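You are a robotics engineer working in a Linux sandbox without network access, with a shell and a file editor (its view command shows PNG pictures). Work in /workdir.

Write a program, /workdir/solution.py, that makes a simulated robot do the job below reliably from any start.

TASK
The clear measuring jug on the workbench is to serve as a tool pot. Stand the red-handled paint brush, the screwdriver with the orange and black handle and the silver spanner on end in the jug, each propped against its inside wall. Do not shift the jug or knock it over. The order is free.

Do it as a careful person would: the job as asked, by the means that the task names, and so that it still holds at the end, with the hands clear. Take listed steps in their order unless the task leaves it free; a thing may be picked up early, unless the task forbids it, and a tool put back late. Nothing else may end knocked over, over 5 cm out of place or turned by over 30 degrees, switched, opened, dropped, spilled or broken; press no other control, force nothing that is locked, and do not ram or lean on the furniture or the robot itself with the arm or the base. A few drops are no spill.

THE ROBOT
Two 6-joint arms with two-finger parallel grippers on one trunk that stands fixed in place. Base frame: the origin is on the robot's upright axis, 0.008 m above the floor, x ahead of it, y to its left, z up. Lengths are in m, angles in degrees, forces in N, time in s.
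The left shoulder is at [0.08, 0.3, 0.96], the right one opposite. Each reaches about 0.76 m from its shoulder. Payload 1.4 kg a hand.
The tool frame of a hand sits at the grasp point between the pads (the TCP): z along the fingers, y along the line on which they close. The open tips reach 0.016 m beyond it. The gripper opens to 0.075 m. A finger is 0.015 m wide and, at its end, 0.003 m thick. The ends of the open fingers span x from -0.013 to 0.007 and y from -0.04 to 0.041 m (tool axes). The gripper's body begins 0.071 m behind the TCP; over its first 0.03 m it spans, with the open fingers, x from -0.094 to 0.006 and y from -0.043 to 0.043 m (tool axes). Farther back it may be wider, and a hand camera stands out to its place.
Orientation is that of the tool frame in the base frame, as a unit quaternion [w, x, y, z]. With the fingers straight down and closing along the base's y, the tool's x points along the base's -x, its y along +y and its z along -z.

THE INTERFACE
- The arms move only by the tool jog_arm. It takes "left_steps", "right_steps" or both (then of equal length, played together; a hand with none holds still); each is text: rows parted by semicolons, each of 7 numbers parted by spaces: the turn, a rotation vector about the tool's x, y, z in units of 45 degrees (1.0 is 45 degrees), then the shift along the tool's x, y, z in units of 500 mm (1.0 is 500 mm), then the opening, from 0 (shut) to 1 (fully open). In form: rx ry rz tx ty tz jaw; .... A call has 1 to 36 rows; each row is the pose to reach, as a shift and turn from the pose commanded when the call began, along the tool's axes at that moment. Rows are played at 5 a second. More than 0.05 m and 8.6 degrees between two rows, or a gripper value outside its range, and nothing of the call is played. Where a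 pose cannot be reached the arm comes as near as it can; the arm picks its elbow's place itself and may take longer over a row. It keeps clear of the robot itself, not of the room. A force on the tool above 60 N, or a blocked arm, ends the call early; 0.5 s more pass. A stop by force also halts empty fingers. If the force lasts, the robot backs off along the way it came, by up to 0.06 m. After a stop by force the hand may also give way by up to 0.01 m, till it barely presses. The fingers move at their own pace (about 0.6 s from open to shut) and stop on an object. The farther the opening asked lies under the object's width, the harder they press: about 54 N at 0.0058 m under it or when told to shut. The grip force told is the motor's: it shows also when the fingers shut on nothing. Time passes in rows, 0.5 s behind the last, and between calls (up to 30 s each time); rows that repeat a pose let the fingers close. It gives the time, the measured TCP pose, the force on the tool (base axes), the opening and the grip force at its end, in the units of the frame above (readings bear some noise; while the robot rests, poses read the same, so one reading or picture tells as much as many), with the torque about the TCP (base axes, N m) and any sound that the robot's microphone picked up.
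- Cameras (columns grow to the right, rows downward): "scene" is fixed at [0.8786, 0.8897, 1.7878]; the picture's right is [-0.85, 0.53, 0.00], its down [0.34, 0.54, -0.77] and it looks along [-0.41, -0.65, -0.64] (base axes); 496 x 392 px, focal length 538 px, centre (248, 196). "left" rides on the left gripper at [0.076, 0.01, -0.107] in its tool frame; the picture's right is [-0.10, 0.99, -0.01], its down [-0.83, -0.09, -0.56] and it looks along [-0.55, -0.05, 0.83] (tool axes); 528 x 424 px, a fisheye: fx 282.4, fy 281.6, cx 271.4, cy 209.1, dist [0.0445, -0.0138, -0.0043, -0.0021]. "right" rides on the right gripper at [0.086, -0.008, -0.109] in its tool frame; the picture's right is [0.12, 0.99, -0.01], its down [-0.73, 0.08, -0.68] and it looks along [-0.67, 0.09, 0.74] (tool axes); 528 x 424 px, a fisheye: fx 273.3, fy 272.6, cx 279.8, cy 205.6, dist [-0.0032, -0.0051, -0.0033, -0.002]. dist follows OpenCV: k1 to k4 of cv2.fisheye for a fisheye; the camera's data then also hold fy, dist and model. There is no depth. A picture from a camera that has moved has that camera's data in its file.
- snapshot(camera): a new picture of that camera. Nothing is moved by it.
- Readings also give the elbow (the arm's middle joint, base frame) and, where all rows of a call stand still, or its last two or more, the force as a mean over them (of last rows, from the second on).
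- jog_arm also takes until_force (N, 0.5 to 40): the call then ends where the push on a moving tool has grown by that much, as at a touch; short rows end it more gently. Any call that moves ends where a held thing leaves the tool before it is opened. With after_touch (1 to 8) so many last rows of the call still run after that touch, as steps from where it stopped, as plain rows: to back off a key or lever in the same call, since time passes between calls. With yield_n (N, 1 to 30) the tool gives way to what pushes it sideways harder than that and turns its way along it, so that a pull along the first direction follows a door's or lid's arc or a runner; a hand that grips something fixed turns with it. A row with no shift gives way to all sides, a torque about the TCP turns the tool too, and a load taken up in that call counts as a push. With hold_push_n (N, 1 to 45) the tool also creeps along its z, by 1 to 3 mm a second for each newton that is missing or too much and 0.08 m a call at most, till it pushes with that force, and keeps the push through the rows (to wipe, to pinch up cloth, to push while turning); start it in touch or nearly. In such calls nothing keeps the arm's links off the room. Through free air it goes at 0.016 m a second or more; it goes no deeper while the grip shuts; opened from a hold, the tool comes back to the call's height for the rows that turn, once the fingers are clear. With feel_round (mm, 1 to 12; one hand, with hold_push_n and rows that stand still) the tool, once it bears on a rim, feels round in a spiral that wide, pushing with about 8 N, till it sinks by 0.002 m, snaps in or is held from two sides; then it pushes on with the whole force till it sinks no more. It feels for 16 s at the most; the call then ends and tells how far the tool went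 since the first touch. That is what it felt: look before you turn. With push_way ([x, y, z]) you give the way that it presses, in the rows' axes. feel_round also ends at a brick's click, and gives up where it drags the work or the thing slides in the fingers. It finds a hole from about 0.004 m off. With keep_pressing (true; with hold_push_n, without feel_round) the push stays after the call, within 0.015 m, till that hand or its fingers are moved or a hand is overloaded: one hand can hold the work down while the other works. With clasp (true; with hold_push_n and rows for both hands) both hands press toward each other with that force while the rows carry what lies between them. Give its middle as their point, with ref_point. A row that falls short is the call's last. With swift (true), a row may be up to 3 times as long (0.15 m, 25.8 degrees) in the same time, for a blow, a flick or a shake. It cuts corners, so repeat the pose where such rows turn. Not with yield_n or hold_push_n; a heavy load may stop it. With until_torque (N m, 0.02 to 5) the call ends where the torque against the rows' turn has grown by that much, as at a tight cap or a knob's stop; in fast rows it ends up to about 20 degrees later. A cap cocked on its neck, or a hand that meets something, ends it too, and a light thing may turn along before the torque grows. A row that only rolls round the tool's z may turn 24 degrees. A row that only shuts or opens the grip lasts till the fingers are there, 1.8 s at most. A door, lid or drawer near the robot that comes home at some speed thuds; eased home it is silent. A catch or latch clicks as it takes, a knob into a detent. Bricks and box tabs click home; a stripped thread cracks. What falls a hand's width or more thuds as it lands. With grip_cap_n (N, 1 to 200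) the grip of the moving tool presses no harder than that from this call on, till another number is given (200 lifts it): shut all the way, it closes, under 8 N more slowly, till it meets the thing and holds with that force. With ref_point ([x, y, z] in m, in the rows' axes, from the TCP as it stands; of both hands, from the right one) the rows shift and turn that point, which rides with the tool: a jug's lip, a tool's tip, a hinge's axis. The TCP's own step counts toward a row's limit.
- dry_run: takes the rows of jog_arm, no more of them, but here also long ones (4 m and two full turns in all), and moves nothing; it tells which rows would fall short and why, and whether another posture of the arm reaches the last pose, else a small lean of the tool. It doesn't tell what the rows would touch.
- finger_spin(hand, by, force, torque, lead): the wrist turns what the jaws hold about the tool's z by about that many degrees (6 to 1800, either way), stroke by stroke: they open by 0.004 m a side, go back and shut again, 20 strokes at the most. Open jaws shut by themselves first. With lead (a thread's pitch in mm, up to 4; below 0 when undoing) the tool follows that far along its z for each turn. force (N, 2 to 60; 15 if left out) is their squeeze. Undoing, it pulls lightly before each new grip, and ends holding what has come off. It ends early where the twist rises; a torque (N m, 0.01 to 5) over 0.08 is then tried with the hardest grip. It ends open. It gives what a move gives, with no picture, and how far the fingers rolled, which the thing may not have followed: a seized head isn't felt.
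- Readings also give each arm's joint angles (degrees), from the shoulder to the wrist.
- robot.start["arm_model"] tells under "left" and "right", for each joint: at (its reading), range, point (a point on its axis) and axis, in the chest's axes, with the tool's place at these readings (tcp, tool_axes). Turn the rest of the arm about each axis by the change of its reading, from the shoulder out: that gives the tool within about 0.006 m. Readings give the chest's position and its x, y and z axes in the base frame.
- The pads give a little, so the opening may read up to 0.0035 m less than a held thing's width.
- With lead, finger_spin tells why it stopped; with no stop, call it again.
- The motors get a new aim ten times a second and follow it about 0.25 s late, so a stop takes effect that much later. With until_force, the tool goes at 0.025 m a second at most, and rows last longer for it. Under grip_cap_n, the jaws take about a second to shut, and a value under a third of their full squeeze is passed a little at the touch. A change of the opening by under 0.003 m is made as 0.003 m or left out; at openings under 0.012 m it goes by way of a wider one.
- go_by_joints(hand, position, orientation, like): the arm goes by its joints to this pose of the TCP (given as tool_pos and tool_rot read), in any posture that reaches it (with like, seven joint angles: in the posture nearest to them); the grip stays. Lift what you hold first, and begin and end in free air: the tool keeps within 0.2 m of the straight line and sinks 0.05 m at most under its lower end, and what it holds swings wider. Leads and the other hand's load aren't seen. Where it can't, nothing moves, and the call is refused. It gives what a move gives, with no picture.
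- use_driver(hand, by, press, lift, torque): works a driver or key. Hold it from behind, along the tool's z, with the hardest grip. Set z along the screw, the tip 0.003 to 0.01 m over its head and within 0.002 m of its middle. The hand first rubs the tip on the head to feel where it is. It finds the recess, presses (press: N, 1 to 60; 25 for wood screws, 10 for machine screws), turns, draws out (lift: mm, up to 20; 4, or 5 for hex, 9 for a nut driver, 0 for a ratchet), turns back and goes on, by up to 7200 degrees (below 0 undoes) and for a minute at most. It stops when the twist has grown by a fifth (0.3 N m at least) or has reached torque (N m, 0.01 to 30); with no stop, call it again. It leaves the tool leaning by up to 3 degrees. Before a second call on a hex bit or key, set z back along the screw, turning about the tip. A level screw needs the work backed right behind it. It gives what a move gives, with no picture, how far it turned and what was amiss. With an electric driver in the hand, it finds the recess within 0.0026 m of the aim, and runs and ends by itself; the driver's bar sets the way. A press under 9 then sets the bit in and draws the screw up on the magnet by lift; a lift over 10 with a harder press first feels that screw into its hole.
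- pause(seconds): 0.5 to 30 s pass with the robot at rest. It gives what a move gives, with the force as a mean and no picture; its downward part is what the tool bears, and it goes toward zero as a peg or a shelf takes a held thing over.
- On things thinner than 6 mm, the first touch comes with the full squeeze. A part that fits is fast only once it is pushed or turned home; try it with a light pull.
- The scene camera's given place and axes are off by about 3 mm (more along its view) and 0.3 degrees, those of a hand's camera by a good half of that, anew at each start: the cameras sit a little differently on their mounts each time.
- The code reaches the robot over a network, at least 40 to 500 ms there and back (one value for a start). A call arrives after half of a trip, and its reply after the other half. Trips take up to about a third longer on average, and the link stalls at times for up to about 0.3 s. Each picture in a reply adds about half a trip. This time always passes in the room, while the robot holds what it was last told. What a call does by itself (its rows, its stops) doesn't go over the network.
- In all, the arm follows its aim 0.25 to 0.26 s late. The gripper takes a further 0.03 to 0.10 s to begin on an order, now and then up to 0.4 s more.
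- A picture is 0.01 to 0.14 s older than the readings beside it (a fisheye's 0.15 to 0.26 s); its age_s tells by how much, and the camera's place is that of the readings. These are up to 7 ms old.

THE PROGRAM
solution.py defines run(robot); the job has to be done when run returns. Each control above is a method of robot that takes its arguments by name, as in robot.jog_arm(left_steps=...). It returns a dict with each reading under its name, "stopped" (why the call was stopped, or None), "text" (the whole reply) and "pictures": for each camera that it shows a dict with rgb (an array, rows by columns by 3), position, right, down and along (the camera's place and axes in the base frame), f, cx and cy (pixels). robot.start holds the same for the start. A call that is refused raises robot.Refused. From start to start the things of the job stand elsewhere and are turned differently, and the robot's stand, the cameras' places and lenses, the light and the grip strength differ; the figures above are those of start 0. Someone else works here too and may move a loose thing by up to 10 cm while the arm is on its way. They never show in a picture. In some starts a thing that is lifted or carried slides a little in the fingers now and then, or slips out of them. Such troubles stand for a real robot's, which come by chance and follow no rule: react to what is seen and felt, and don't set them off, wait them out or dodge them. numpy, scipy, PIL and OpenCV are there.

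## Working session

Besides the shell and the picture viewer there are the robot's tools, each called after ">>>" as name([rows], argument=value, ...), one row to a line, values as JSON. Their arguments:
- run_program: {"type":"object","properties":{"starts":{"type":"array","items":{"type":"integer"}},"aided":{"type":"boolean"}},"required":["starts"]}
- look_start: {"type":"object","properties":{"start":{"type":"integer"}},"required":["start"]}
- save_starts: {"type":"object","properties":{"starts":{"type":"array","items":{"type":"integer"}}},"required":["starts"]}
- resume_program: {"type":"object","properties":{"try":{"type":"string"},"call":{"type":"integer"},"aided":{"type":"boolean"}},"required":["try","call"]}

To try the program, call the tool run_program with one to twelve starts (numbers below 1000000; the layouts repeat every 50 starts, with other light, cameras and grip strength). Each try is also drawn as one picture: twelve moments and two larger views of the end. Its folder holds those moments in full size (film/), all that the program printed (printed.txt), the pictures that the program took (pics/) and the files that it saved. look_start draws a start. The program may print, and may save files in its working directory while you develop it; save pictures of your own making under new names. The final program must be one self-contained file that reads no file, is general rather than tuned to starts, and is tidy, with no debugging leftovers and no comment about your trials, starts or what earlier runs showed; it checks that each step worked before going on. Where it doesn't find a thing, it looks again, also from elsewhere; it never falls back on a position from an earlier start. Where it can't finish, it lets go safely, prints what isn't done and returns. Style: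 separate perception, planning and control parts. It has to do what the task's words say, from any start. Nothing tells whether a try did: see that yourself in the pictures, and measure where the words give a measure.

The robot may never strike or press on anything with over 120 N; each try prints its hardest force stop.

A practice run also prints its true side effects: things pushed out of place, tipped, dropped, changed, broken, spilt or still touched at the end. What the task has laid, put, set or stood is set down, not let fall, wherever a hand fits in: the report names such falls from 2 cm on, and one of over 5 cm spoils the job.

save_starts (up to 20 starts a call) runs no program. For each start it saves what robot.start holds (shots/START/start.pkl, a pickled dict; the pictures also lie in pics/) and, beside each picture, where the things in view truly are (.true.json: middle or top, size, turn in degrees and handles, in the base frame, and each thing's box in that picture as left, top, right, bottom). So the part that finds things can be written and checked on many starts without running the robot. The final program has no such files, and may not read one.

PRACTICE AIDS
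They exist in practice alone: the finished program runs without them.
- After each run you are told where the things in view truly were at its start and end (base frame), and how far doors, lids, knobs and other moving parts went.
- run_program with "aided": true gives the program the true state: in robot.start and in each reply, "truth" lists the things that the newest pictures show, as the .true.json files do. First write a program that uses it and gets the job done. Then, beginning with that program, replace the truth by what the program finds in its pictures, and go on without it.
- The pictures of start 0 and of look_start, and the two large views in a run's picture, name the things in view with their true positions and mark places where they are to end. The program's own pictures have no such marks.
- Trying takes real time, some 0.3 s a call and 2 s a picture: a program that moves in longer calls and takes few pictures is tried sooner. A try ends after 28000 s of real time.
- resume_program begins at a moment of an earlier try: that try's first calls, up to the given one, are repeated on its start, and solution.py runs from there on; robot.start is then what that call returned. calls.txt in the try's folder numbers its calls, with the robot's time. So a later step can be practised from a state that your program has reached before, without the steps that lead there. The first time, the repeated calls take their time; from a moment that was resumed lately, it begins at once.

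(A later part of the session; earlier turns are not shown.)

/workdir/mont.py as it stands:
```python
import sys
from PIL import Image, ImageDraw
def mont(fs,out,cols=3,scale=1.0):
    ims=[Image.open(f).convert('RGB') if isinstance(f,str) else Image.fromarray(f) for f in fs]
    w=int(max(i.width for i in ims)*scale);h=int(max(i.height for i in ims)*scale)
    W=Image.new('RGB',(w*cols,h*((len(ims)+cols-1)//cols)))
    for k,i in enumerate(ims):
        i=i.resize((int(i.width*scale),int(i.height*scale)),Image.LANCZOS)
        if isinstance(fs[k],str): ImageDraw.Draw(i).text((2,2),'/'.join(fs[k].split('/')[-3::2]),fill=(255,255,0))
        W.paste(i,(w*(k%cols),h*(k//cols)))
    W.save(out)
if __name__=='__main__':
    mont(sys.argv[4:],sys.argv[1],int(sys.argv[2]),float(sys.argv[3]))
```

```bash
cd /workdir && cat parts/50_jug.py parts/60_plan.py
```

```text
# =============================================================================
# Perception: the jug
# =============================================================================

def faint(step, limit):
    """Keeps small colour steps, as clear plastic makes them, and fades out the large ones of solid things."""
    return step / limit * np.exp(0.5 - 0.5 * (step / limit) ** 2)


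def jug_outline(bases, view):
    """Points round the sides and the foot of the jug's outline, and the outward directions there."""
    sight = view.pose.p - bases
    facing = np.degrees(np.arctan2(sight[:, 1:2], sight[:, :1]))
    graze = np.degrees(np.arccos(np.minimum(Jug.radius(sight[:, 2:]) / np.hypot(sight[:, :1], sight[:, 1:2]), 0.9)))
    side = np.arange(0.008, 0.125, 0.008)
    heights = np.r_[side, np.full(9, 0.003), side]
    azimuths = facing + graze * np.r_[-np.ones_like(side), np.linspace(-0.9, 0.9, 9), np.ones_like(side)]
    radial = level(azimuths)
    points = bases[:, None] + Jug.radius(heights)[:, None] * radial + heights[:, None] * UP
    under = unit(np.cross(points - view.pose.p, level(azimuths + 90.0)))
    return points, np.where(heights[:, None] < side[0], under, radial)


def jug_likeness(bases, views, blur=1.0):
    """How well a grey tint with a dark seam fits the outline of jugs at these places."""
    total = count = 0.0
    offsets = 0.0055 * blur * np.array([-1.0, 0.0, 1.0]) - 0.0025
    for view in views:
        points, outward = jug_outline(bases, view)
        colour, seen = view.sample(view.colour, points[:, :, None] + offsets[:, None] * outward[:, :, None])
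        bright, warmth, seen = colour[..., 0], colour[..., 1:].sum(-1), seen.all(2)
        tint = faint(warmth[..., 2] - warmth[..., 0], 0.12)
        seam = faint((bright[..., 0] + bright[..., 2]) / 2 - bright[..., 1], 0.20)
        clear = np.exp(-0.5 * ((bright[..., 2] - bright[..., 0]) / 0.3) ** 2)
        total, count = total + np.sum(seen * clear * (0.6 * tint + 0.4 * seam), 1), count + seen.sum(1)
    return total / np.maximum(count, 15 + 8 * len(views))


def find_jug(views, bench, near=None):
    """Where the jug most likely stands, and its likeness there."""
    low, high = ((0.32, -0.42), (0.78, 0.42)) if near is None else (near[:2] - 0.13, near[:2] + 0.13)
    x, y = np.meshgrid(*(np.arange(a, b, 0.007) for a, b in zip(low, high)))
    places = np.c_[x.ravel(), y.ravel()]

    def score(xy, blur=1.0):
        return jug_likeness(np.c_[xy, np.full(len(xy), bench)], views, blur)

    coarse = score(places, 2.0)
    peaks = np.flatnonzero(coarse == ndimage.maximum_filter(coarse.reshape(x.shape), 9).ravel())
    fits = [climb(score, places[k], [0.004, 0.004], rounds=5, count=30) for k in peaks[np.argsort(-coarse[peaks])[:4]]]
    note("jug", [(np.round(a, 3), round(b, 2)) for a, b in fits])
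    place, value = max(fits, key=lambda fit: fit[1])
    return np.r_[place, bench], value


def find_handle(base, views):
    """Azimuth of the jug's handle, or None where no direction stands out."""
    azimuths = np.arange(0.0, 360.0, 2.0)
    points = base + Jug.HANDLE[:, :1] * level(azimuths)[:, None] + Jug.HANDLE[:, 1:] * UP
    total = count = 0.0
    for view in views:
        across = unit(np.cross(np.gradient(points, axis=1), points - view.pose.p))
        colour, seen = view.sample(view.colour, np.stack([points - 0.014 * across, points, points + 0.014 * across]))
        warmth, seen = colour[..., 1:].sum(-1), seen.all(0)
        strip = faint(warmth[0] - warmth[1], 0.08) + faint(warmth[2] - warmth[1], 0.08)
        total, count = total + np.sum(seen * strip, 1) / 2, count + seen.sum(1)
    value = total / np.maximum(count, 30)
    best = azimuths[value.argmax()]
    lead = value.max() - value[np.abs(wrap(azimuths - best)) > 20.0].max()
    note("handle", best, value.max(), lead)
    return best if lead > 0.1 else None


# =============================================================================
# Planning
# =============================================================================

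Load = namedtuple("Load", "tool seat")  # a held tool and its pose in the hand
Take = namedtuple("Take", "grip opening")  # grip: the hand's pose in the tool's frame
Shift = namedtuple("Shift", "grip opening goal")  # lay the tool down elsewhere
Rake = namedtuple("Rake", "grip opening pull")  # draw the tool nearer with the open fingers


def lack(values, wanted):
    """Zero where there is enough of a margin, one where none is left, and more beyond."""
    return np.maximum(1.0 - values / wanted, 0.0) ** 2


def grip_pose(tool, station, tilt, squint, flip=0.0):
    """A hand round a lying tool, its lowest fingertip on the bench, in the tool's frame."""
    R = turn(squint, 0, 0) @ turn(0, 0, flip) @ turn(0, -tilt, 0) @ turn(180.0, 0, 0)
    tips = FINGER_FRONT * np.abs(R[..., 2, 0]) + (tool.section(station)[0] + 0.003) * np.abs(R[..., 2, 1])
    bite = (tips - tool.height) / R[..., 2, 2]
    return Pose(vector(station, 0.0, 0.0), R) @ Pose(vector(0.001, 0.0, bite - FINGER_TIP))


class Scene:
    """What is known of the room."""

    def __init__(self, bench, jug, tools):
        self.bench, self.jug = bench, jug
        self.tools = tools  # poses of the tools that lie or stand somewhere known
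        self.stood = set()

    def distance(self, points, without=None):
        return np.min([self.jug.distance(points)]
                      + [tool.distance(pose, points) for tool, pose in self.tools.items() if tool is not without], 0)


class Planner:
    """Plans the motions of one arm in a scene. All searches minimise sums of lacking margins."""

    HOVER = 0.06
    WORKABLE = 0.75  # the highest cost at which a plan is still taken

    def __init__(self, calibration, scene):
        self.calibration, self.kinematics, self.scene = calibration, calibration.kinematics, scene
        self.pivot = self.kinematics.points[0]
        self.side = np.sign(self.pivot[1])

    def joint_slack(self, q):
        q = q - self.calibration.values[:6]
        return np.minimum(q - self.kinematics.low, self.kinematics.high - q).min(-1)

    def strain(self, hand):
        q, spare = self.kinematics.solve(hand)
        return lack(self.joint_slack(q), 8.0) + lack(spare - 0.004, 0.012)

    def above(self, hand, height):
        """A hand pose raised, and drawn in as far as the arm's reach demands."""
        hand = hand.shifted(height * UP)
        missing = max(0.003 + 0.15 * height - self.kinematics.solve(hand)[1], 0.0)
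        return hand.shifted(1.1 * missing * level(azimuth_of(self.pivot - hand.p)))

    def body(self, q, opening):
        """Centres and radii of balls that fill the hand, the wrist and the forearm."""
        k = self.kinematics
        links, balls = k.links(q), hand_balls(opening, self.calibration.mount)
        forearm = k.points[3] + np.array([[0.0], [0.2], [0.4]]) * (k.points[2] - k.points[3])
        centres = [(links[5] @ k.tool).apply(balls[:, :3]), links[3].apply([k.wrist + [0.065, 0.0, 0.0]]),
                   links[2].apply(forearm)]
        return np.concatenate(centres, -2), np.r_[balls[:, 3], 0.04, 0.045, 0.04, 0.04]

    def hand_cost(self, hand, opening, without, wanted=0.02):
        """Cost of a hand pose down on the bench."""
        centres, radii = self.body(self.kinematics.inverse(hand), opening)
        bench = self.scene.bench
        return (self.strain(hand) + lack(np.min(self.scene.distance(centres, without) - radii, -1), wanted)
                + lack(np.min((centres[..., 2] - radii)[..., radii > 0.01], -1) - bench.height, 0.025)
                + 0.3 * np.minimum(lack(np.min(bench.room(centres) - radii, -1), 0.015), 1.5))

    def bed_cost(self, tool, pose):
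        """Cost of leaving a tool lying in a pose."""
        centres, radii, bench = pose.apply(tool.balls[:, :3]), tool.balls[:, 3], self.scene.bench
        return (lack(np.min(self.scene.distance(centres, tool) - radii, -1), 0.03)
                + 0.5 * lack(np.min(bench.room(centres) - radii, -1), 0.025)
                + lack(bench.inside(pose.apply([tool.balance, 0.0, 0.0])) - 0.03, 0.05)
                + 0.3 * lack(bench.inside(centres).min(-1), 0.04))

    def take_cost(self, tool, pose, tilt, squint):
        grip = grip_pose(tool, tool.hold, tilt, squint)
        return (self.hand_cost(pose @ grip, self.opening_for(tool, tool.hold), tool)
                + 0.3 * ((tilt - 12.0) / 14.0) ** 4 + 0.3 * (squint / tool.squint) ** 4
                + 0.02 * ((tilt - 12.0) / 14.0) ** 2 + 0.02 * (squint / tool.squint) ** 2)

    @staticmethod
    def opening_for(tool, station):
        return 2.0 * tool.section(station)[0] + 0.028

    def plan_take(self, tool):
        """A grasp near the head from which the tool can be stood up."""
        pose = self.scene.tools[tool]
        x, value = climb(lambda x: -self.take_cost(tool, pose, *x.T), [12.0, 0.0], [10.0, tool.squint], 6, 60)
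        return -value, Take(grip_pose(tool, tool.hold, *x), self.opening_for(tool, tool.hold))

    def plan_shift(self, tool):
        """A grasp at the waist, and a place to lay the tool where it can then be taken by its head."""
        pose, opening = self.scene.tools[tool], self.opening_for(tool, tool.waist)
        yaw, outward = azimuth_of(pose.R[:, 0]), azimuth_of(pose.p - self.pivot)

        def unpack(x, flip):
            return (grip_pose(tool, tool.waist, x[..., 0], x[..., 1], flip),
                    tool.lying(x[..., 2], x[..., 3], x[..., 4], self.scene.bench.height))

        def cost(x, flip):
            grip, goal = unpack(x, flip)
            return (self.hand_cost(pose @ grip, opening, tool) + self.hand_cost(goal @ grip, opening, tool)
                    + self.bed_cost(tool, goal) + 1.5 * self.take_cost(tool, goal, x[:, 5], x[:, 6])
                    + 0.2 * (x[:, 0] / 45.0) ** 4 + 0.1 * (x[:, 1] / tool.squint) ** 4
                    + 2.0 * np.sum((goal.p - pose.p) ** 2, 1))

        plans = []
        for flip in (0.0, 180.0):
            if abs(wrap(yaw + flip - outward)) > 50.0:
                for side in (-1.0, 1.0):
                    start = [15.0, 0.0, *(self.pivot + 0.47 * level(outward))[:2], outward + 85.0 * side, 12.0, 0.0]
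                    x, value = climb(lambda x: -cost(x, flip), start, [15, 5, 0.04, 0.05, 20, 6, 4], 12, 120)
                    grip, goal = unpack(x, flip)
                    plans.append((-value, Shift(grip, opening, goal)))
        return min(plans, key=lambda plan: plan[0])

    def plan_rake(self, tool):
        """A place behind the tool for the open fingers, and the pull that brings it toward the arm."""
        pose, opening = self.scene.tools[tool], 0.07
        away = 90.0 * np.sign(pose.R[:, 1] @ (pose.p - self.pivot))
        inward = -pose.R @ level(away)
        needed = np.clip(np.linalg.norm((pose.p - self.pivot)[:2]) - 0.47, 0.04, 0.2)

        def grip(x):
            station, behind, tilt = x[..., 0], x[..., 1], x[..., 2]
            tip = vector(station, np.sign(away) * behind, FINGER_FRONT * np.abs(np.sin(np.radians(tilt))) - tool.height)
            return Pose(tip, hand_axes(away, tilt, 0.0)) @ Pose([0.0, 0.0, -FINGER_TIP])

        def cost(x):
            hand, pull = pose @ grip(x), x[:, 3:] * inward
            return (self.hand_cost(hand, opening, None, 0.008) + lack(x[:, 1], 0.015)
                    + np.max([self.hand_cost(hand.shifted(share * pull), opening, tool)
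                              + self.bed_cost(tool, pose.shifted(share * pull)) for share in (0.4, 0.7, 1.0)], 0)
                    + 0.2 * ((x[:, 0] - tool.balance) / 0.02) ** 2 + 10.0 * x[:, 1] ** 2
                    + 0.5 * (x[:, 3] / needed - 1.0) ** 2 + lack(x[:, 3] - 0.02, 0.02))

        x, value = climb(lambda x: -cost(x), [tool.balance, 0.04, 35.0, needed], [0.01, 0.01, 10.0, 0.03], 8, 80)
        return -value, Rake(grip(x), opening, (x[3] + 0.008) * inward)

    def plan_stand(self, load):
        """Tool poses from above the jug's mouth down to its floor and over to its wall."""
        tool, jug, grip = load.tool, self.scene.jug, load.seat.inverse()
        width, thick = tool.section(tool.foot - Jug.HEIGHT)
        held = 2.0 * tool.section(tool.hold)[0]
        shares = np.linspace(0.0, 1.0, 8)[:, None]

        def path(x):
            foot, gate = jug.floor + vector(*x[:, 0:2].T, 0.0), jug.mouth + vector(*x[:, 2:4].T, 0.0)
            slant, sector, facing = unit(vector(*x[:, 4:6].T, 1.0)), x[:, 6:7], x[:, 7:8]
            rise = unit((1.0 - shares) * slant[:, None] + shares * unit(gate - foot)[:, None])
            depth = shares * np.linalg.norm(gate - foot, axis=1)[:, None, None] - (1.0 - shares) * 0.03
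            bulk = thick + (width - thick) * np.abs(np.sin(np.radians(facing - sector)))
            rest = jug.mouth + (Jug.radius(Jug.HEIGHT) - Jug.WALL - 0.006 - bulk) * level(sector[:, 0])
            return tool.standing(np.hstack([gate[:, None] - depth * rise, foot[:, None]]),
                                 np.hstack([rise, (rest - foot)[:, None]]), facing)

        def terms(x):
            poses = path(x)
            hands = poses @ grip
            room = np.min(self.scene.distance(poses.apply(tool.balls[:, :3]), tool) - tool.balls[:, 3], -1)
            gaps = []
            for hand, opening in ((hands[:, 4:], held), (self.withdrawal(hands[:, -1:]), held + 0.02)):
                centres, radii = self.body(self.kinematics.inverse(hand), opening)
                gaps.append(np.min(self.scene.distance(centres, tool) - radii, (1, 2)))
            rise = -poses.R[:, -1, :, 0]
            lean, skew = (np.degrees(np.arcsin(np.sum(rise * level(x[:, 6] + a), 1))) for a in (0.0, 90.0))
            return [self.strain(hands).max(1), lack(room[:, :3].min(1), 0.022), lack(room[:, :-1].min(1), 0.014),
                    lack(room[:, -1], 0.005), lack(np.min(gaps, 0), 0.016), lack(lean - 5.0, 9.0),
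                    0.1 * (skew / 5.0) ** 2, 0.1 * (wrap(x[:, 6] - tool.sector) / 30.0) ** 2,
                    0.1 * tool.flat * (np.sin(np.radians(x[:, 7] - x[:, 6])) / 0.4) ** 2,
                    0.3 * np.sum(x[:, 4:6] ** 2, 1)]

        home = azimuth_of(self.pivot - jug.base)
        starts = [[*0.015 * level(sector)[:2], *0.015 * level(sector)[:2], *0.2 * level(home)[:2], sector, home]
                  for sector in tool.sector + np.arange(-90.0, 91.0, 45.0)]
        x, value = climb(lambda x: -sum(terms(x)), starts, [0.01, 0.01, 0.01, 0.01, 0.15, 0.15, 20, 15], 14, 100)
        note("stand", tool.name, x.round(3), np.ravel(terms(x[None])).round(2))
        return float(np.max(terms(x[None])[:6])), path(x[None])[0]

    @staticmethod
    def withdrawal(hand):
        """Hand poses that draw the open fingers back from a standing tool."""
        back = np.array([0.0, 0.02, 0.04, 0.07])[:, None]
        return (hand @ Pose(-back * UP)).shifted(0.3 * back * UP)

    def plan_view(self, target, wide, azimuth, elevation, distance):
        """A hand pose whose camera looks at a target from about that side, its picture's width along wide."""
        mount = self.calibration.mount
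        free_middle = (np.degrees(np.arctan2(mount.R[0, 2], mount.R[2, 2])) + 10.0) / 2

        def hand(x):
            a, e, d, roll = np.moveaxis(x, -1, 0)
            sight = -unit(level(a) + np.tan(np.radians(e))[..., None] * UP)
            narrow = unit(np.cross(wide, sight))
            R = np.stack([narrow, np.cross(sight, narrow), sight], -1) @ turn(0, 0, roll) @ turn(0, -free_middle, 0)
            return Pose(target - d[..., None] * sight, R) @ Pose(-mount.p)

        def cost(x):
            return (3.0 * self.hand_cost(hand(x), 0.0, None, 0.07) + np.sin(np.radians(x[:, 3])) ** 2
                    + 0.1 * np.sum(((x[:, :3] - [azimuth, elevation, distance]) / [20.0, 10.0, 0.04]) ** 2, 1))

        starts = [[azimuth, elevation, distance, roll] for roll in (0.0, 180.0)]
        return hand(climb(lambda x: -cost(x), starts, [20.0, 10.0, 0.03, 30.0], 7, 80)[0])

    def plan_watch(self):
        """A pose at the arm's own side from which its camera sees the jug and the room above it."""
        return self.plan_view(self.scene.jug.mouth + 0.01 * UP, UP, 118.0 * self.side, 25.0, 0.34)

    def plan_route(self, start, goal, opening, load, other):
        """Hand poses along a clear way through the air; other holds the balls of the other arm."""
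        shares = np.linspace(0.0, 1.0, 25)[1:, None]
        q0, q1 = self.kinematics.inverse(start), self.kinematics.inverse(goal)
        bench, (others, other_radii) = self.scene.bench, (part[other[1] >= 0.02] for part in other)
        others, other_radii = np.vstack([others, other[0][:1]]), np.r_[other_radii + 0.02, 0.04]
        farthest = max(np.linalg.norm((pose.p - self.pivot)[:2]) for pose in (start, goal))

        def joints(x):
            return (q0 + shares * (q1 - q0) + np.sin(np.pi * shares) * x[..., None, :6]
                    + np.sin(2 * np.pi * shares) * x[..., None, 6:])

        def terms(x):
            q = joints(x)[:, :-1]
            hands, (centres, radii), astray = self.kinematics.forward(q), self.body(q, opening), 0.0
            if load:
                carried = (hands @ load.seat).apply(load.tool.balls[::2, :3])
                centres, radii = np.concatenate([centres, carried], -2), np.r_[radii, load.tool.balls[::2, 3]]
                astray = 0.1 * lack(bench.inside(carried.mean(-2)), 0.07)
            apart = np.linalg.norm(centres[..., ::4, None, :] - others, axis=-1) - other_radii
            room = np.min([np.min(self.scene.distance(centres) - radii, -1), apart.min((-1, -2)),
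                           np.min(centres[..., 2] - radii, -1) - bench.height - 0.01,
                           np.min(bench.room(centres) - radii, -1) + 0.01, 0.008 * self.joint_slack(q)], 0)
            beyond = np.linalg.norm((hands.p - self.pivot)[..., :2], axis=-1) - farthest
            return room.min(1), np.mean(lack(room, 0.05) + astray + lack(0.04 - beyond, 0.04), 1)

        def cost(x):
            least, crowding = terms(x)
            return 3.0 * lack(least, 0.025) + crowding + 0.1 * np.sum((x / 30.0) ** 2, 1)

        x = np.zeros(12)
        if cost(x[None])[0] > 0.03:
            x = climb(lambda x: -cost(x), x, np.repeat([12.0, 5.0], 6), 12, 50)[0]
        note("route", x.round(), terms(x[None]))
        return float(terms(x[None])[0][0]), self.kinematics.forward(joints(x))
```

```bash
cd /workdir && cat parts/70_control.py parts/80_job.py
```

```text
# =============================================================================
# Control: the arms
# =============================================================================

class Setback(Exception):
    """A step did not work."""


class Arm:
    """Moves one arm through true poses, keeps track of what it was told, and takes its camera's pictures."""

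    BRISK, STEADY, GENTLE = (0.04, 7.5), (0.022, 5.0), (0.008, 2.0)  # the longest shift and turn in one row

    def __init__(self, robot, side):
        start = robot.start
        self.robot, self.side = robot, side
        self._read(start)
        self.aim, self.jaw = self.reading, self.opening
        chest = Pose(start["chest position"], np.transpose(start["chest axes"]))
        self.kinematics = Kinematics(start["arm_model"][side], chest)
        self.calibration = Calibration(self.kinematics, self.reading.inverse() @ camera_pose(start["pictures"][side]))
        self.wood = np.zeros(3, np.float32)

    def _read(self, reply):
        w, *xyz = reply[f"{self.side}_tool_rot"]
        self.reading = Pose(reply[f"{self.side}_tool_pos"], Rotation.from_quat([*xyz, w]).as_matrix())
        self.opening = reply[f"{self.side}_grip_width"]

    @property
    def pose(self):
        return self.calibration.true_pose(self.reading)

    def look(self):
        view = View(self.robot.snapshot(camera=self.side)["pictures"][self.side], self.calibration, self.opening)
        view.colour -= self.wood
        return view

    def _play(self, aims, **options):
        for first in range(0, len(aims), 36):
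            batch = aims[first:first + 36]
            steps = [self.aim.inverse() @ aim for aim in batch]
            jaw = np.clip(self.jaw / FULL_OPENING, 0.0, 1.0)
            rows = [" ".join(f"{v:.6f}" for v in (*rotvec_of(step.R) / 45.0, *step.p / 0.5, jaw)) for step in steps]
            try:
                reply = self.robot.jog_arm(**{f"{self.side}_steps": ";".join(rows)}, **options)
            except self.robot.Refused as refusal:
                raise Setback(f"a move was refused ({refusal})") from None
            self._read(reply)
            short = any("out of reach" in key for key in reply)
            note(self.side, len(batch), self.pose.p, "lag", (1000 * (batch[-1].p - self.reading.p)).round(1), "F", reply[self.side + "_ft_force"], "w", self.opening, reply["stopped"] or "", *[v for k, v in reply.items() if "reach" in k or "sound" in k])
            self.aim = self.reading if short or reply["stopped"] else batch[-1]
            if reply["stopped"]:
                raise Setback(f"the {self.side} arm was stopped ({reply['stopped']})")

    def follow(self, poses, pace, **options):
        """Go through poses at an even pace."""
        marks = [self.aim] + [self.calibration.reading_for(pose) for pose in poses]
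        rows = np.cumsum([0.0] + [np.max(a.gap(b) / pace) + 1e-6 for a, b in zip(marks, marks[1:])])
        places = np.interp(np.linspace(0.0, rows[-1], int(rows[-1]) + 2)[1:-1], rows, np.arange(len(rows)))
        self._play([marks[int(k)].toward(marks[int(k) + 1], k % 1.0) for k in places] + 2 * marks[-1:], **options)

    def swing(self, goal):
        """Go to a pose with all joints turning evenly."""
        k = self.kinematics
        self.follow(k.forward(np.linspace(k.inverse(self.pose), k.inverse(goal), 13)[1:]), self.BRISK)

    def correct(self, goal, share=1.0):
        """Add what is missing to the command, since the soft joints come to rest short of it."""
        k = self.kinematics
        aim = k.forward(k.inverse(self.aim) + share * (k.inverse(goal) - k.inverse(self.pose)))
        self.follow([self.calibration.true_pose(aim)], self.GENTLE)

    def settle(self, goal, within=0.002):
        for _ in range(4):
            if np.all(self.pose.gap(goal) < (within, 400.0 * within)):
                return
            self.correct(goal, 0.85)

    def touch_down(self, goal):
        """Sink in small steps till the hand stops following, not far below the goal; then ease off."""
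        self.settle(goal.shifted(0.006 * UP))
        heights = [self.pose.p[2]]
        while heights[-1] > goal.p[2] - 0.009 and len(heights) < 10:
            self._play([self.aim.shifted(-0.003 * UP)])
            heights.append(self.pose.p[2])
            if len(heights) > 3 and heights[-3] - heights[-1] < 0.0015:
                self._play([self.aim.shifted(0.004 * UP)])
                break
        note("touch", (1000 * (np.array(heights) - goal.p[2])).round(1), "off", (1000 * goal.local(self.pose.p)).round(1))

    def set_jaw(self, opening):
        self.jaw = opening
        self._play(3 * [self.aim])


# =============================================================================
# Control: the job
# =============================================================================

class Job:
    STANCES = [  # inward swivel, reach, height over the shoulder, tilt, roll and extra inward turn for looking round
        (0, 0.28, 0.10, 16, 0, 0), (12, 0.40, 0.13, 28, -85, 0), (0, 0.46, 0.10, 30, 0, 0), (-8, 0.37, 0.11, 20, 80, 0),
        (8, 0.50, 0.15, 42, 100, 0), (12, 0.42, 0.14, 55, 15, 35), (25, 0.36, 0.12, 22, 0, 0)]
    TOOL_LIKENESS, HELD_LIKENESS, STANDING_LIKENESS, JUG_LIKENESS = 0.25, 0.12, 0.08, 0.3
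    TRIES = 4

    def __init__(self, robot):
        self.arms = [Arm(robot, side) for side in ("left", "right")]
        self.scene = None
        self.planners, self.loads = {}, {}

    def other(self, arm):
        return self.arms[arm is self.arms[0]]

    # ---- moving about

    @staticmethod
    def stance(arm, swivel, reach, height, tilt, roll, inward):
        pivot, shoulder = arm.kinematics.points[:2]
        side = np.sign(pivot[1])
        place = [*pivot[:2], shoulder[2] + height] + reach * level(-side * swivel)
        return Pose(place, hand_axes(-side * (swivel + inward), tilt, side * roll))

    def travel(self, arm, goal):
        if np.all(arm.pose.gap(goal) < (0.012, 2.0)):
            return
        other, load = self.other(arm), self.loads.get(arm)
        balls = self.planners[other].body(other.kinematics.inverse(other.pose), other.opening)
        room, route = self.planners[arm].plan_route(arm.pose, goal, max(arm.jaw, arm.opening), load, balls)
        if room < 0.002:
            raise Setback("there is no clear way for the arm")
        arm.follow(route, arm.STEADY if load else arm.BRISK)

    def lift(self, arm):
        arm.follow([self.planners[arm].above(arm.pose, height) for height in (0.025, Planner.HOVER)], arm.GENTLE)

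    def watch(self, arm):
        """Take the arm aside, its fingers shut, and picture the jug."""
        arm.jaw = 0.003
        self.travel(arm, self.planners[arm].plan_watch())
        return arm.look()

    # ---- finding things

    def survey(self):
        for arm in self.arms:
            arm.follow([arm.pose.shifted(max(arm.kinematics.points[1, 2] + 0.01 - arm.pose.p[2], 0.0) * UP)], arm.BRISK)
            arm.jaw = 0.003
        views = []
        for change in (np.zeros(6), (-6, 0.0, 0.03, 8, -15, 15)):
            for stance in self.STANCES:
                for arm in self.arms:
                    arm.swing(self.stance(arm, *np.add(stance, change)))
                    views.append(arm.look())
            self.scene = self.read_scene(views)
            if self.scene:
                self.planners = {arm: Planner(arm.calibration, self.scene) for arm in self.arms}
                return
        raise Setback("the bench or the jug was not found")

    def read_scene(self, views):
        height = calibrate(views, [arm.calibration for arm in self.arms])
        if height is None:
            return None
        for arm in self.arms:
            own = [view for view in views if view.calibration is arm.calibration]
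            wood = wood_colour(own, height)
            arm.wood += wood
            for view in own:
                view.colour -= wood
        keep("cal", height, [arm.calibration.values for arm in self.arms], [arm.wood for arm in self.arms])
        base, value = find_jug(views, height)
        if value < self.JUG_LIKENESS:
            return None
        fits = {tool: find_lying(tool, views, height) for tool in TOOLS}
        tools = {tool: pose for tool, (pose, value) in fits.items() if value > self.TOOL_LIKENESS}

        def known(points):
            return np.min([np.linalg.norm(points - base, axis=-1) - 0.08]
                          + [tool.distance(pose, points) - tool.height - 0.012 for tool, pose in tools.items()], 0)

        keep("jug", base)
        return Scene(Bench(views, height, known), Jug(base, find_handle(base, views)), tools)

    def spot(self, tool, views):
        """Note where these views show the tool lying; false where they do not."""
        pose, value = find_lying(tool, views, self.scene.bench.height, self.scene.tools.get(tool))
        if value > self.TOOL_LIKENESS:
            self.scene.tools[tool] = pose
        return value > self.TOOL_LIKENESS

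    def look_over(self, arm, tool):
        """Find a tool again that lies near its last place."""
        planner, place, views = self.planners[arm], self.scene.tools[tool].p, []
        arm.jaw = 0.003
        for offset in (-0.05, 0.05):
            inward = azimuth_of(planner.pivot - place)
            self.travel(arm, planner.plan_view(place + offset * level(inward), level(inward + 90.0), inward, 65.0, 0.33))
            views.append(arm.look())
        if not self.spot(tool, views):
            del self.scene.tools[tool]
            raise Setback("it is no longer where it was")

    def search(self, tool):
        """Look all over the bench for a tool."""
        views = []
        for arm in self.arms:
            for stance in self.STANCES:
                self.travel(arm, self.stance(arm, *stance))
                views.append(arm.look())
            views.append(self.watch(arm))
        if not self.spot(tool, views):
            raise Setback("it was not found")

    def check_jug(self, views):
        """Follow the jug if it is no longer in its place."""
        jug, height = self.scene.jug, self.scene.bench.height
        base, value = find_jug(views, height, jug.base)
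        note("jug moved", (1000 * (base - jug.base)).round(1), value)
        if value > self.JUG_LIKENESS and np.linalg.norm(base - jug.base) > 0.012:
            views = [self.watch(arm) for arm in self.arms if arm not in self.loads]
            base, value = find_jug(views, height, base)
            self.scene.jug = Jug(base, find_handle(base, views))
            for tool in self.scene.stood:
                self.scene.tools[tool] = self.scene.tools[tool].shifted(base - jug.base)

    def inspect(self, views):
        """Measure how the tools stand in the jug."""
        for tool in TOOLS:
            if tool in self.scene.stood or tool not in self.scene.tools:
                pose, value = find_standing(tool, self.scene.jug, views, self.scene.tools.get(tool))
                if value > self.STANDING_LIKENESS and tool in self.scene.stood:
                    self.scene.tools[tool] = pose

    # ---- on the bench

    def choose(self, tool):
        """The arm and the plan for the next step with a lying tool."""
        place = self.scene.tools[tool].p
        arms = sorted(self.arms, key=lambda arm: np.linalg.norm(place - self.planners[arm].pivot))
        for method in (Planner.plan_take, Planner.plan_shift, Planner.plan_rake):
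            for arm in arms:
                cost, plan = method(self.planners[arm], tool)
                note("plan", arm.side, type(plan).__name__, round(cost, 2))
                if cost < Planner.WORKABLE:
                    return arm, plan
        raise Setback("no hand can get at it")

    def approach(self, arm, tool, plan):
        """Bring the open hand over the tool and look again; false where the tool has moved."""
        expected = self.scene.tools[tool] @ plan.grip
        self.travel(self.other(arm), self.planners[self.other(arm)].plan_watch())
        arm.jaw = plan.opening
        self.travel(arm, self.planners[arm].above(expected, Planner.HOVER))
        if self.spot(tool, [arm.look()]) and np.all((self.scene.tools[tool] @ plan.grip).gap(expected) < (0.012, 6.0)):
            return True
        self.scene.tools[tool] = expected @ plan.grip.inverse()
        self.look_over(arm, tool)
        return False

    def lower(self, arm, goal):
        arm.follow([self.planners[arm].above(goal, height) for height in (0.03, 0.012)], arm.GENTLE)
        arm.touch_down(goal)

    def check_grip(self, arm):
        tool, seat = self.loads[arm]
        width = 2.0 * tool.section(seat.local([0.0, 0.0, 0.01])[0])[0]
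        if not 0.5 * width < arm.opening < width + 0.012:
            raise Setback("it is not between the fingers")

    def pick_up(self, arm, tool, plan):
        pose = self.scene.tools[tool]
        goal = pose @ plan.grip
        self.lower(arm, goal)
        arm.set_jaw(0.0)
        along = plan.grip.shifted([pose.local(arm.pose.p)[0] - plan.grip.p[0], 0.0, 0.0])
        self.loads[arm] = Load(tool, along.inverse())
        del self.scene.tools[tool]
        self.check_grip(arm)
        self.lift(arm)
        self.check_grip(arm)

    def lay_down(self, arm, plan):
        goal = plan.goal @ plan.grip
        self.travel(arm, self.planners[arm].above(goal, Planner.HOVER))
        self.check_grip(arm)
        self.lower(arm, goal)
        arm.set_jaw(plan.opening)
        self.scene.tools[self.loads.pop(arm).tool] = plan.goal
        self.lift(arm)

    def rake(self, arm, tool, plan):
        self.lower(arm, self.scene.tools[tool] @ plan.grip)
        end = arm.pose.shifted(plan.pull + 0.001 * UP)
        arm.follow([end, end.shifted(-0.012 * unit(plan.pull))], arm.GENTLE)
        self.scene.tools[tool] = self.scene.tools[tool].shifted(plan.pull - 0.008 * unit(plan.pull))
        self.lift(arm)
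        self.look_over(arm, tool)

    def fetch(self, tool):
        """Get the tool into a hand by its head, first bringing it to where that can be done. Gives the arm."""
        for _ in range(7):
            arm, plan = self.choose(tool)
            if not self.approach(arm, tool, plan):
                continue
            if isinstance(plan, Rake):
                self.rake(arm, tool, plan)
                continue
            self.pick_up(arm, tool, plan)
            if isinstance(plan, Take):
                return arm
            self.lay_down(arm, plan)
        raise Setback("it could not be taken up")

    # ---- at the jug

    def measure_load(self, arm, backdrop):
        """See how the tool sits in the hand. Gives how far that moves its foot."""
        self.check_grip(arm)
        tool, seat = self.loads[arm]
        found, value = find_held(tool, arm.pose, seat, [arm.look(), self.other(arm).look().keep_changes(backdrop)])
        if value < self.HELD_LIKENESS:
            raise Setback("it does not show in the hand")
        self.loads[arm] = Load(tool, found)
        return np.linalg.norm(found.apply([tool.foot, 0.0, 0.0]) - seat.apply([tool.foot, 0.0, 0.0]))

    def stand(self, arm):
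        planner, tool = self.planners[arm], self.loads[arm].tool
        backdrop = self.watch(self.other(arm))
        self.check_jug([backdrop])
        for _ in range(4):
            cost, path = planner.plan_stand(self.loads[arm])
            if cost > Planner.WORKABLE:
                raise Setback("there is no way into the jug as it is held")
            self.travel(arm, path[0] @ self.loads[arm].seat.inverse())
            if self.measure_load(arm, backdrop) < 0.012:
                break
        for stage in (path[:1], path[1:4], path[4:7]):
            hands = stage @ self.loads[arm].seat.inverse()
            arm.follow(hands, arm.GENTLE)
            arm.settle(hands[-1], 0.003)
            if len(stage.p) > 1:
                self.measure_load(arm, backdrop)
        hands = path[7:] @ self.loads[arm].seat.inverse()
        arm.follow(hands.shifted(0.008 * UP), arm.GENTLE)
        arm.touch_down(hands[-1])
        keep("release", tool.name, (arm.pose @ self.loads[arm].seat).p, (arm.pose @ self.loads[arm].seat).R)
        arm.set_jaw(arm.opening + 0.02)
        self.scene.tools[tool] = arm.pose @ self.loads.pop(arm).seat
        self.scene.stood.add(tool)
        arm.follow(planner.withdrawal(arm.pose)[1:], arm.GENTLE)

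    # ---- the whole job

    def recover(self, arm):
        if arm in self.loads:
            del self.loads[arm]
            arm.set_jaw(0.05)
        if arm.pose.p[2] < self.scene.bench.height + 0.05:
            self.lift(arm)

    def run(self):
        self.survey()
        tries = dict.fromkeys(TOOLS, 0)
        while waiting := [tool for tool in TOOLS if tool not in self.scene.stood and tries[tool] < self.TRIES]:
            tool = min(waiting, key=lambda tool: tries[tool] // 2)
            tries[tool] += 1
            try:
                if tool not in self.scene.tools:
                    self.search(tool)
                self.stand(self.fetch(tool))
            except Setback as setback:
                print(f"{tool.name}: {setback}")
                note("SETBACK", tool.name, setback)
                for arm in self.arms:
                    self.recover(arm)
            self.inspect([self.watch(arm) for arm in self.arms])


def run(robot):
    job = Job(robot)
    try:
        job.run()
    except Setback as setback:
        print(f"Stopped: {setback}")
    missing = [tool.name for tool in TOOLS if not job.scene or tool not in job.scene.stood]
    print(f"Not standing in the jug: {', '.join(missing)}" if missing else "All three tools stand in the jug")
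```

```bash
cd /workdir && cat show.py off.py; ls runs; ls runs/008_start4
```

```text
# show.py run kind-filter first last : overlays of kept fits on their pictures
from off import *
class Run:
    def __init__(s,run):
        s.run=run;s.L=L=pickle.load(open(run+'/log.pkl','rb'));s.K=pickle.load(open(run+'/kept.pkl','rb'));s.C=cals(L[0][2])
        k=[k for k in s.K if k[1]=='cal'][-1];s.z=k[2];s.W=dict(zip(HANDS,k[4]))
        for c,v in zip(s.C.values(),k[3]): c.values=v
        s.jug=Jug([k for k in s.K if k[1]=='jug'][-1][2])
    def view(s,i):
        c=s.L[i][1]['camera'];last=[o for n,_,o in s.L[:i] if n!='snapshot'][-1]
        v=View(s.L[i][2]['pictures'][c],s.C[c],last[c+'_grip_width']);v.colour-=s.W[c];v.call=i;v.side=c;return v
    def truth(s,i,name):
        for t in s.L[i][2].get('truth',[]):
            if t['name']==NAME.get(name,name): return t
TOOL={t.name:t for t in TOOLS}
def overlay(v,tool,pose,text='',im=None):
    im=cv2.resize(v.rgb,None,fx=2,fy=2,interpolation=cv2.INTER_CUBIC) if im is None else im
    a=unit(np.cross(pose.R[:,0],pose.p-v.pose.p));h=np.hypot(a@pose.R[:,1]*tool.width,a@pose.R[:,2]*tool.thickness)
    for sg in (-1,1):
        for p in v.project((pose.apply(vector(tool.stations,0,0))+sg*h[:,None]*a)[tool.solid][::2]): cv2.circle(im,tuple((p*2+.5).round().astype(int).tolist()),2,(0,255,255),-1)
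    cv2.putText(im,text,(10,40),0,1.3,(255,255,0),2);return im
if __name__=='__main__':
    R=Run(glob.glob('runs/'+sys.argv[1])[-1]);ims=[];calls=eval(sys.argv[2])
    for k in R.K:
        if k[1]=='fit' and k[0] in calls and len(k[6])<5:
            for i in k[6]: ims.append(overlay(R.view(i),TOOL[k[2]],Pose(k[3],k[4]),'%d %s %.2f'%(i,k[2],k[5])))
    mont(ims,'pics/a.png',4,float(sys.argv[3]) if len(sys.argv)>3 else .45)
# offline helpers: load recorded surveys (runs/006_start*) as calibrated views
import glob,pickle,os,sys,time,types
_m=types.ModuleType('sol');sys.modules['sol']=_m
_src=''.join(open(f).read() for f in sorted(glob.glob('/workdir/parts/*.py')));open('/tmp/sol.py','w').write(_src)
exec(compile(_src,'/tmp/sol.py','exec'),_m.__dict__)
_m.note=lambda *a:None;_m.keep=lambda *a:None
globals().update({k:v for k,v in _m.__dict__.items() if not k.startswith('__')});sol=_m
from mont import mont
HANDS=('left','right')
np.set_printoptions(precision=3,suppress=True,linewidth=170)
SURVEYS=sorted(glob.glob('runs/006_*'),key=lambda r:int(r.split('start')[1]))
def cals(st):
    chest=Pose(st['chest position'],np.transpose(st['chest axes']));C={}
    for h in HANDS:
        k=Kinematics(st['arm_model'][h],chest);q=st[h+'_tool_rot']
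        C[h]=Calibration(k,Pose(st[h+'_tool_pos'],Rotation.from_quat([*q[1:],q[0]]).as_matrix()).inverse()@camera_pose(st['pictures'][h]))
    return C
def survey(run,redo=False,n=14):
    L=pickle.load(open(run+'/log.pkl','rb'));st=L[0][2];C=cals(st);V=[];last=st;T={};S=None
    for i,(name,kw,o) in enumerate(L):
        for t in o.get('truth',[]): T.setdefault(t['name'],t)
        if name=='snapshot':
            c=kw['camera']
            if c=='scene': S=View(o['pictures'][c])
            else: V.append(View(o['pictures'][c],C[c],last[c+'_grip_width']));V[-1].side=c;V[-1].call=i
        elif 'time' in o: last=o
    if not T:
        from dump import truth
        s=int(run.split('start')[1])%50
        if s<40: T=truth(s)
    f=run+'/cal.pkl'
    if redo or not os.path.exists(f):
        z=calibrate(V[:n],list(C.values()));pickle.dump((z,[c.values for c in C.values()]),open(f,'wb'))
    z,vals=pickle.load(open(f,'rb'))
    for c,v in zip(C.values(),vals): c.values=v
    for v in V: v.relocate()
    if redo or not os.path.exists(run+'/wood.pkl'): pickle.dump({h:wood_colour([v for v in V[:n] if v.side==h],z) for h in HANDS},open(run+'/wood.pkl','wb'))
    W=pickle.load(open(run+'/wood.pkl','rb'))
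    for v in V: v.colour-=W[v.side]
    return types.SimpleNamespace(V=V,C=C,z=z,T=T,S=S,L=L,run=run,W=W)
NAME={'paint brush':'paint brush','screwdriver':'cross screwdriver','spanner':'spanner'}
003_start0
004_start0
004_start1
004_start3
005_start0
005_start1
005_start2
006_start13
006_start18
006_start21
006_start23
006_start26
006_start27
006_start3
006_start32
006_start36
006_start4
006_start7
006_start9
007_start3
008_start4
008_start9
calls.txt
film
film.png
kept.pkl
log.pkl
notes.txt
pics
printed.txt
solution.py
```

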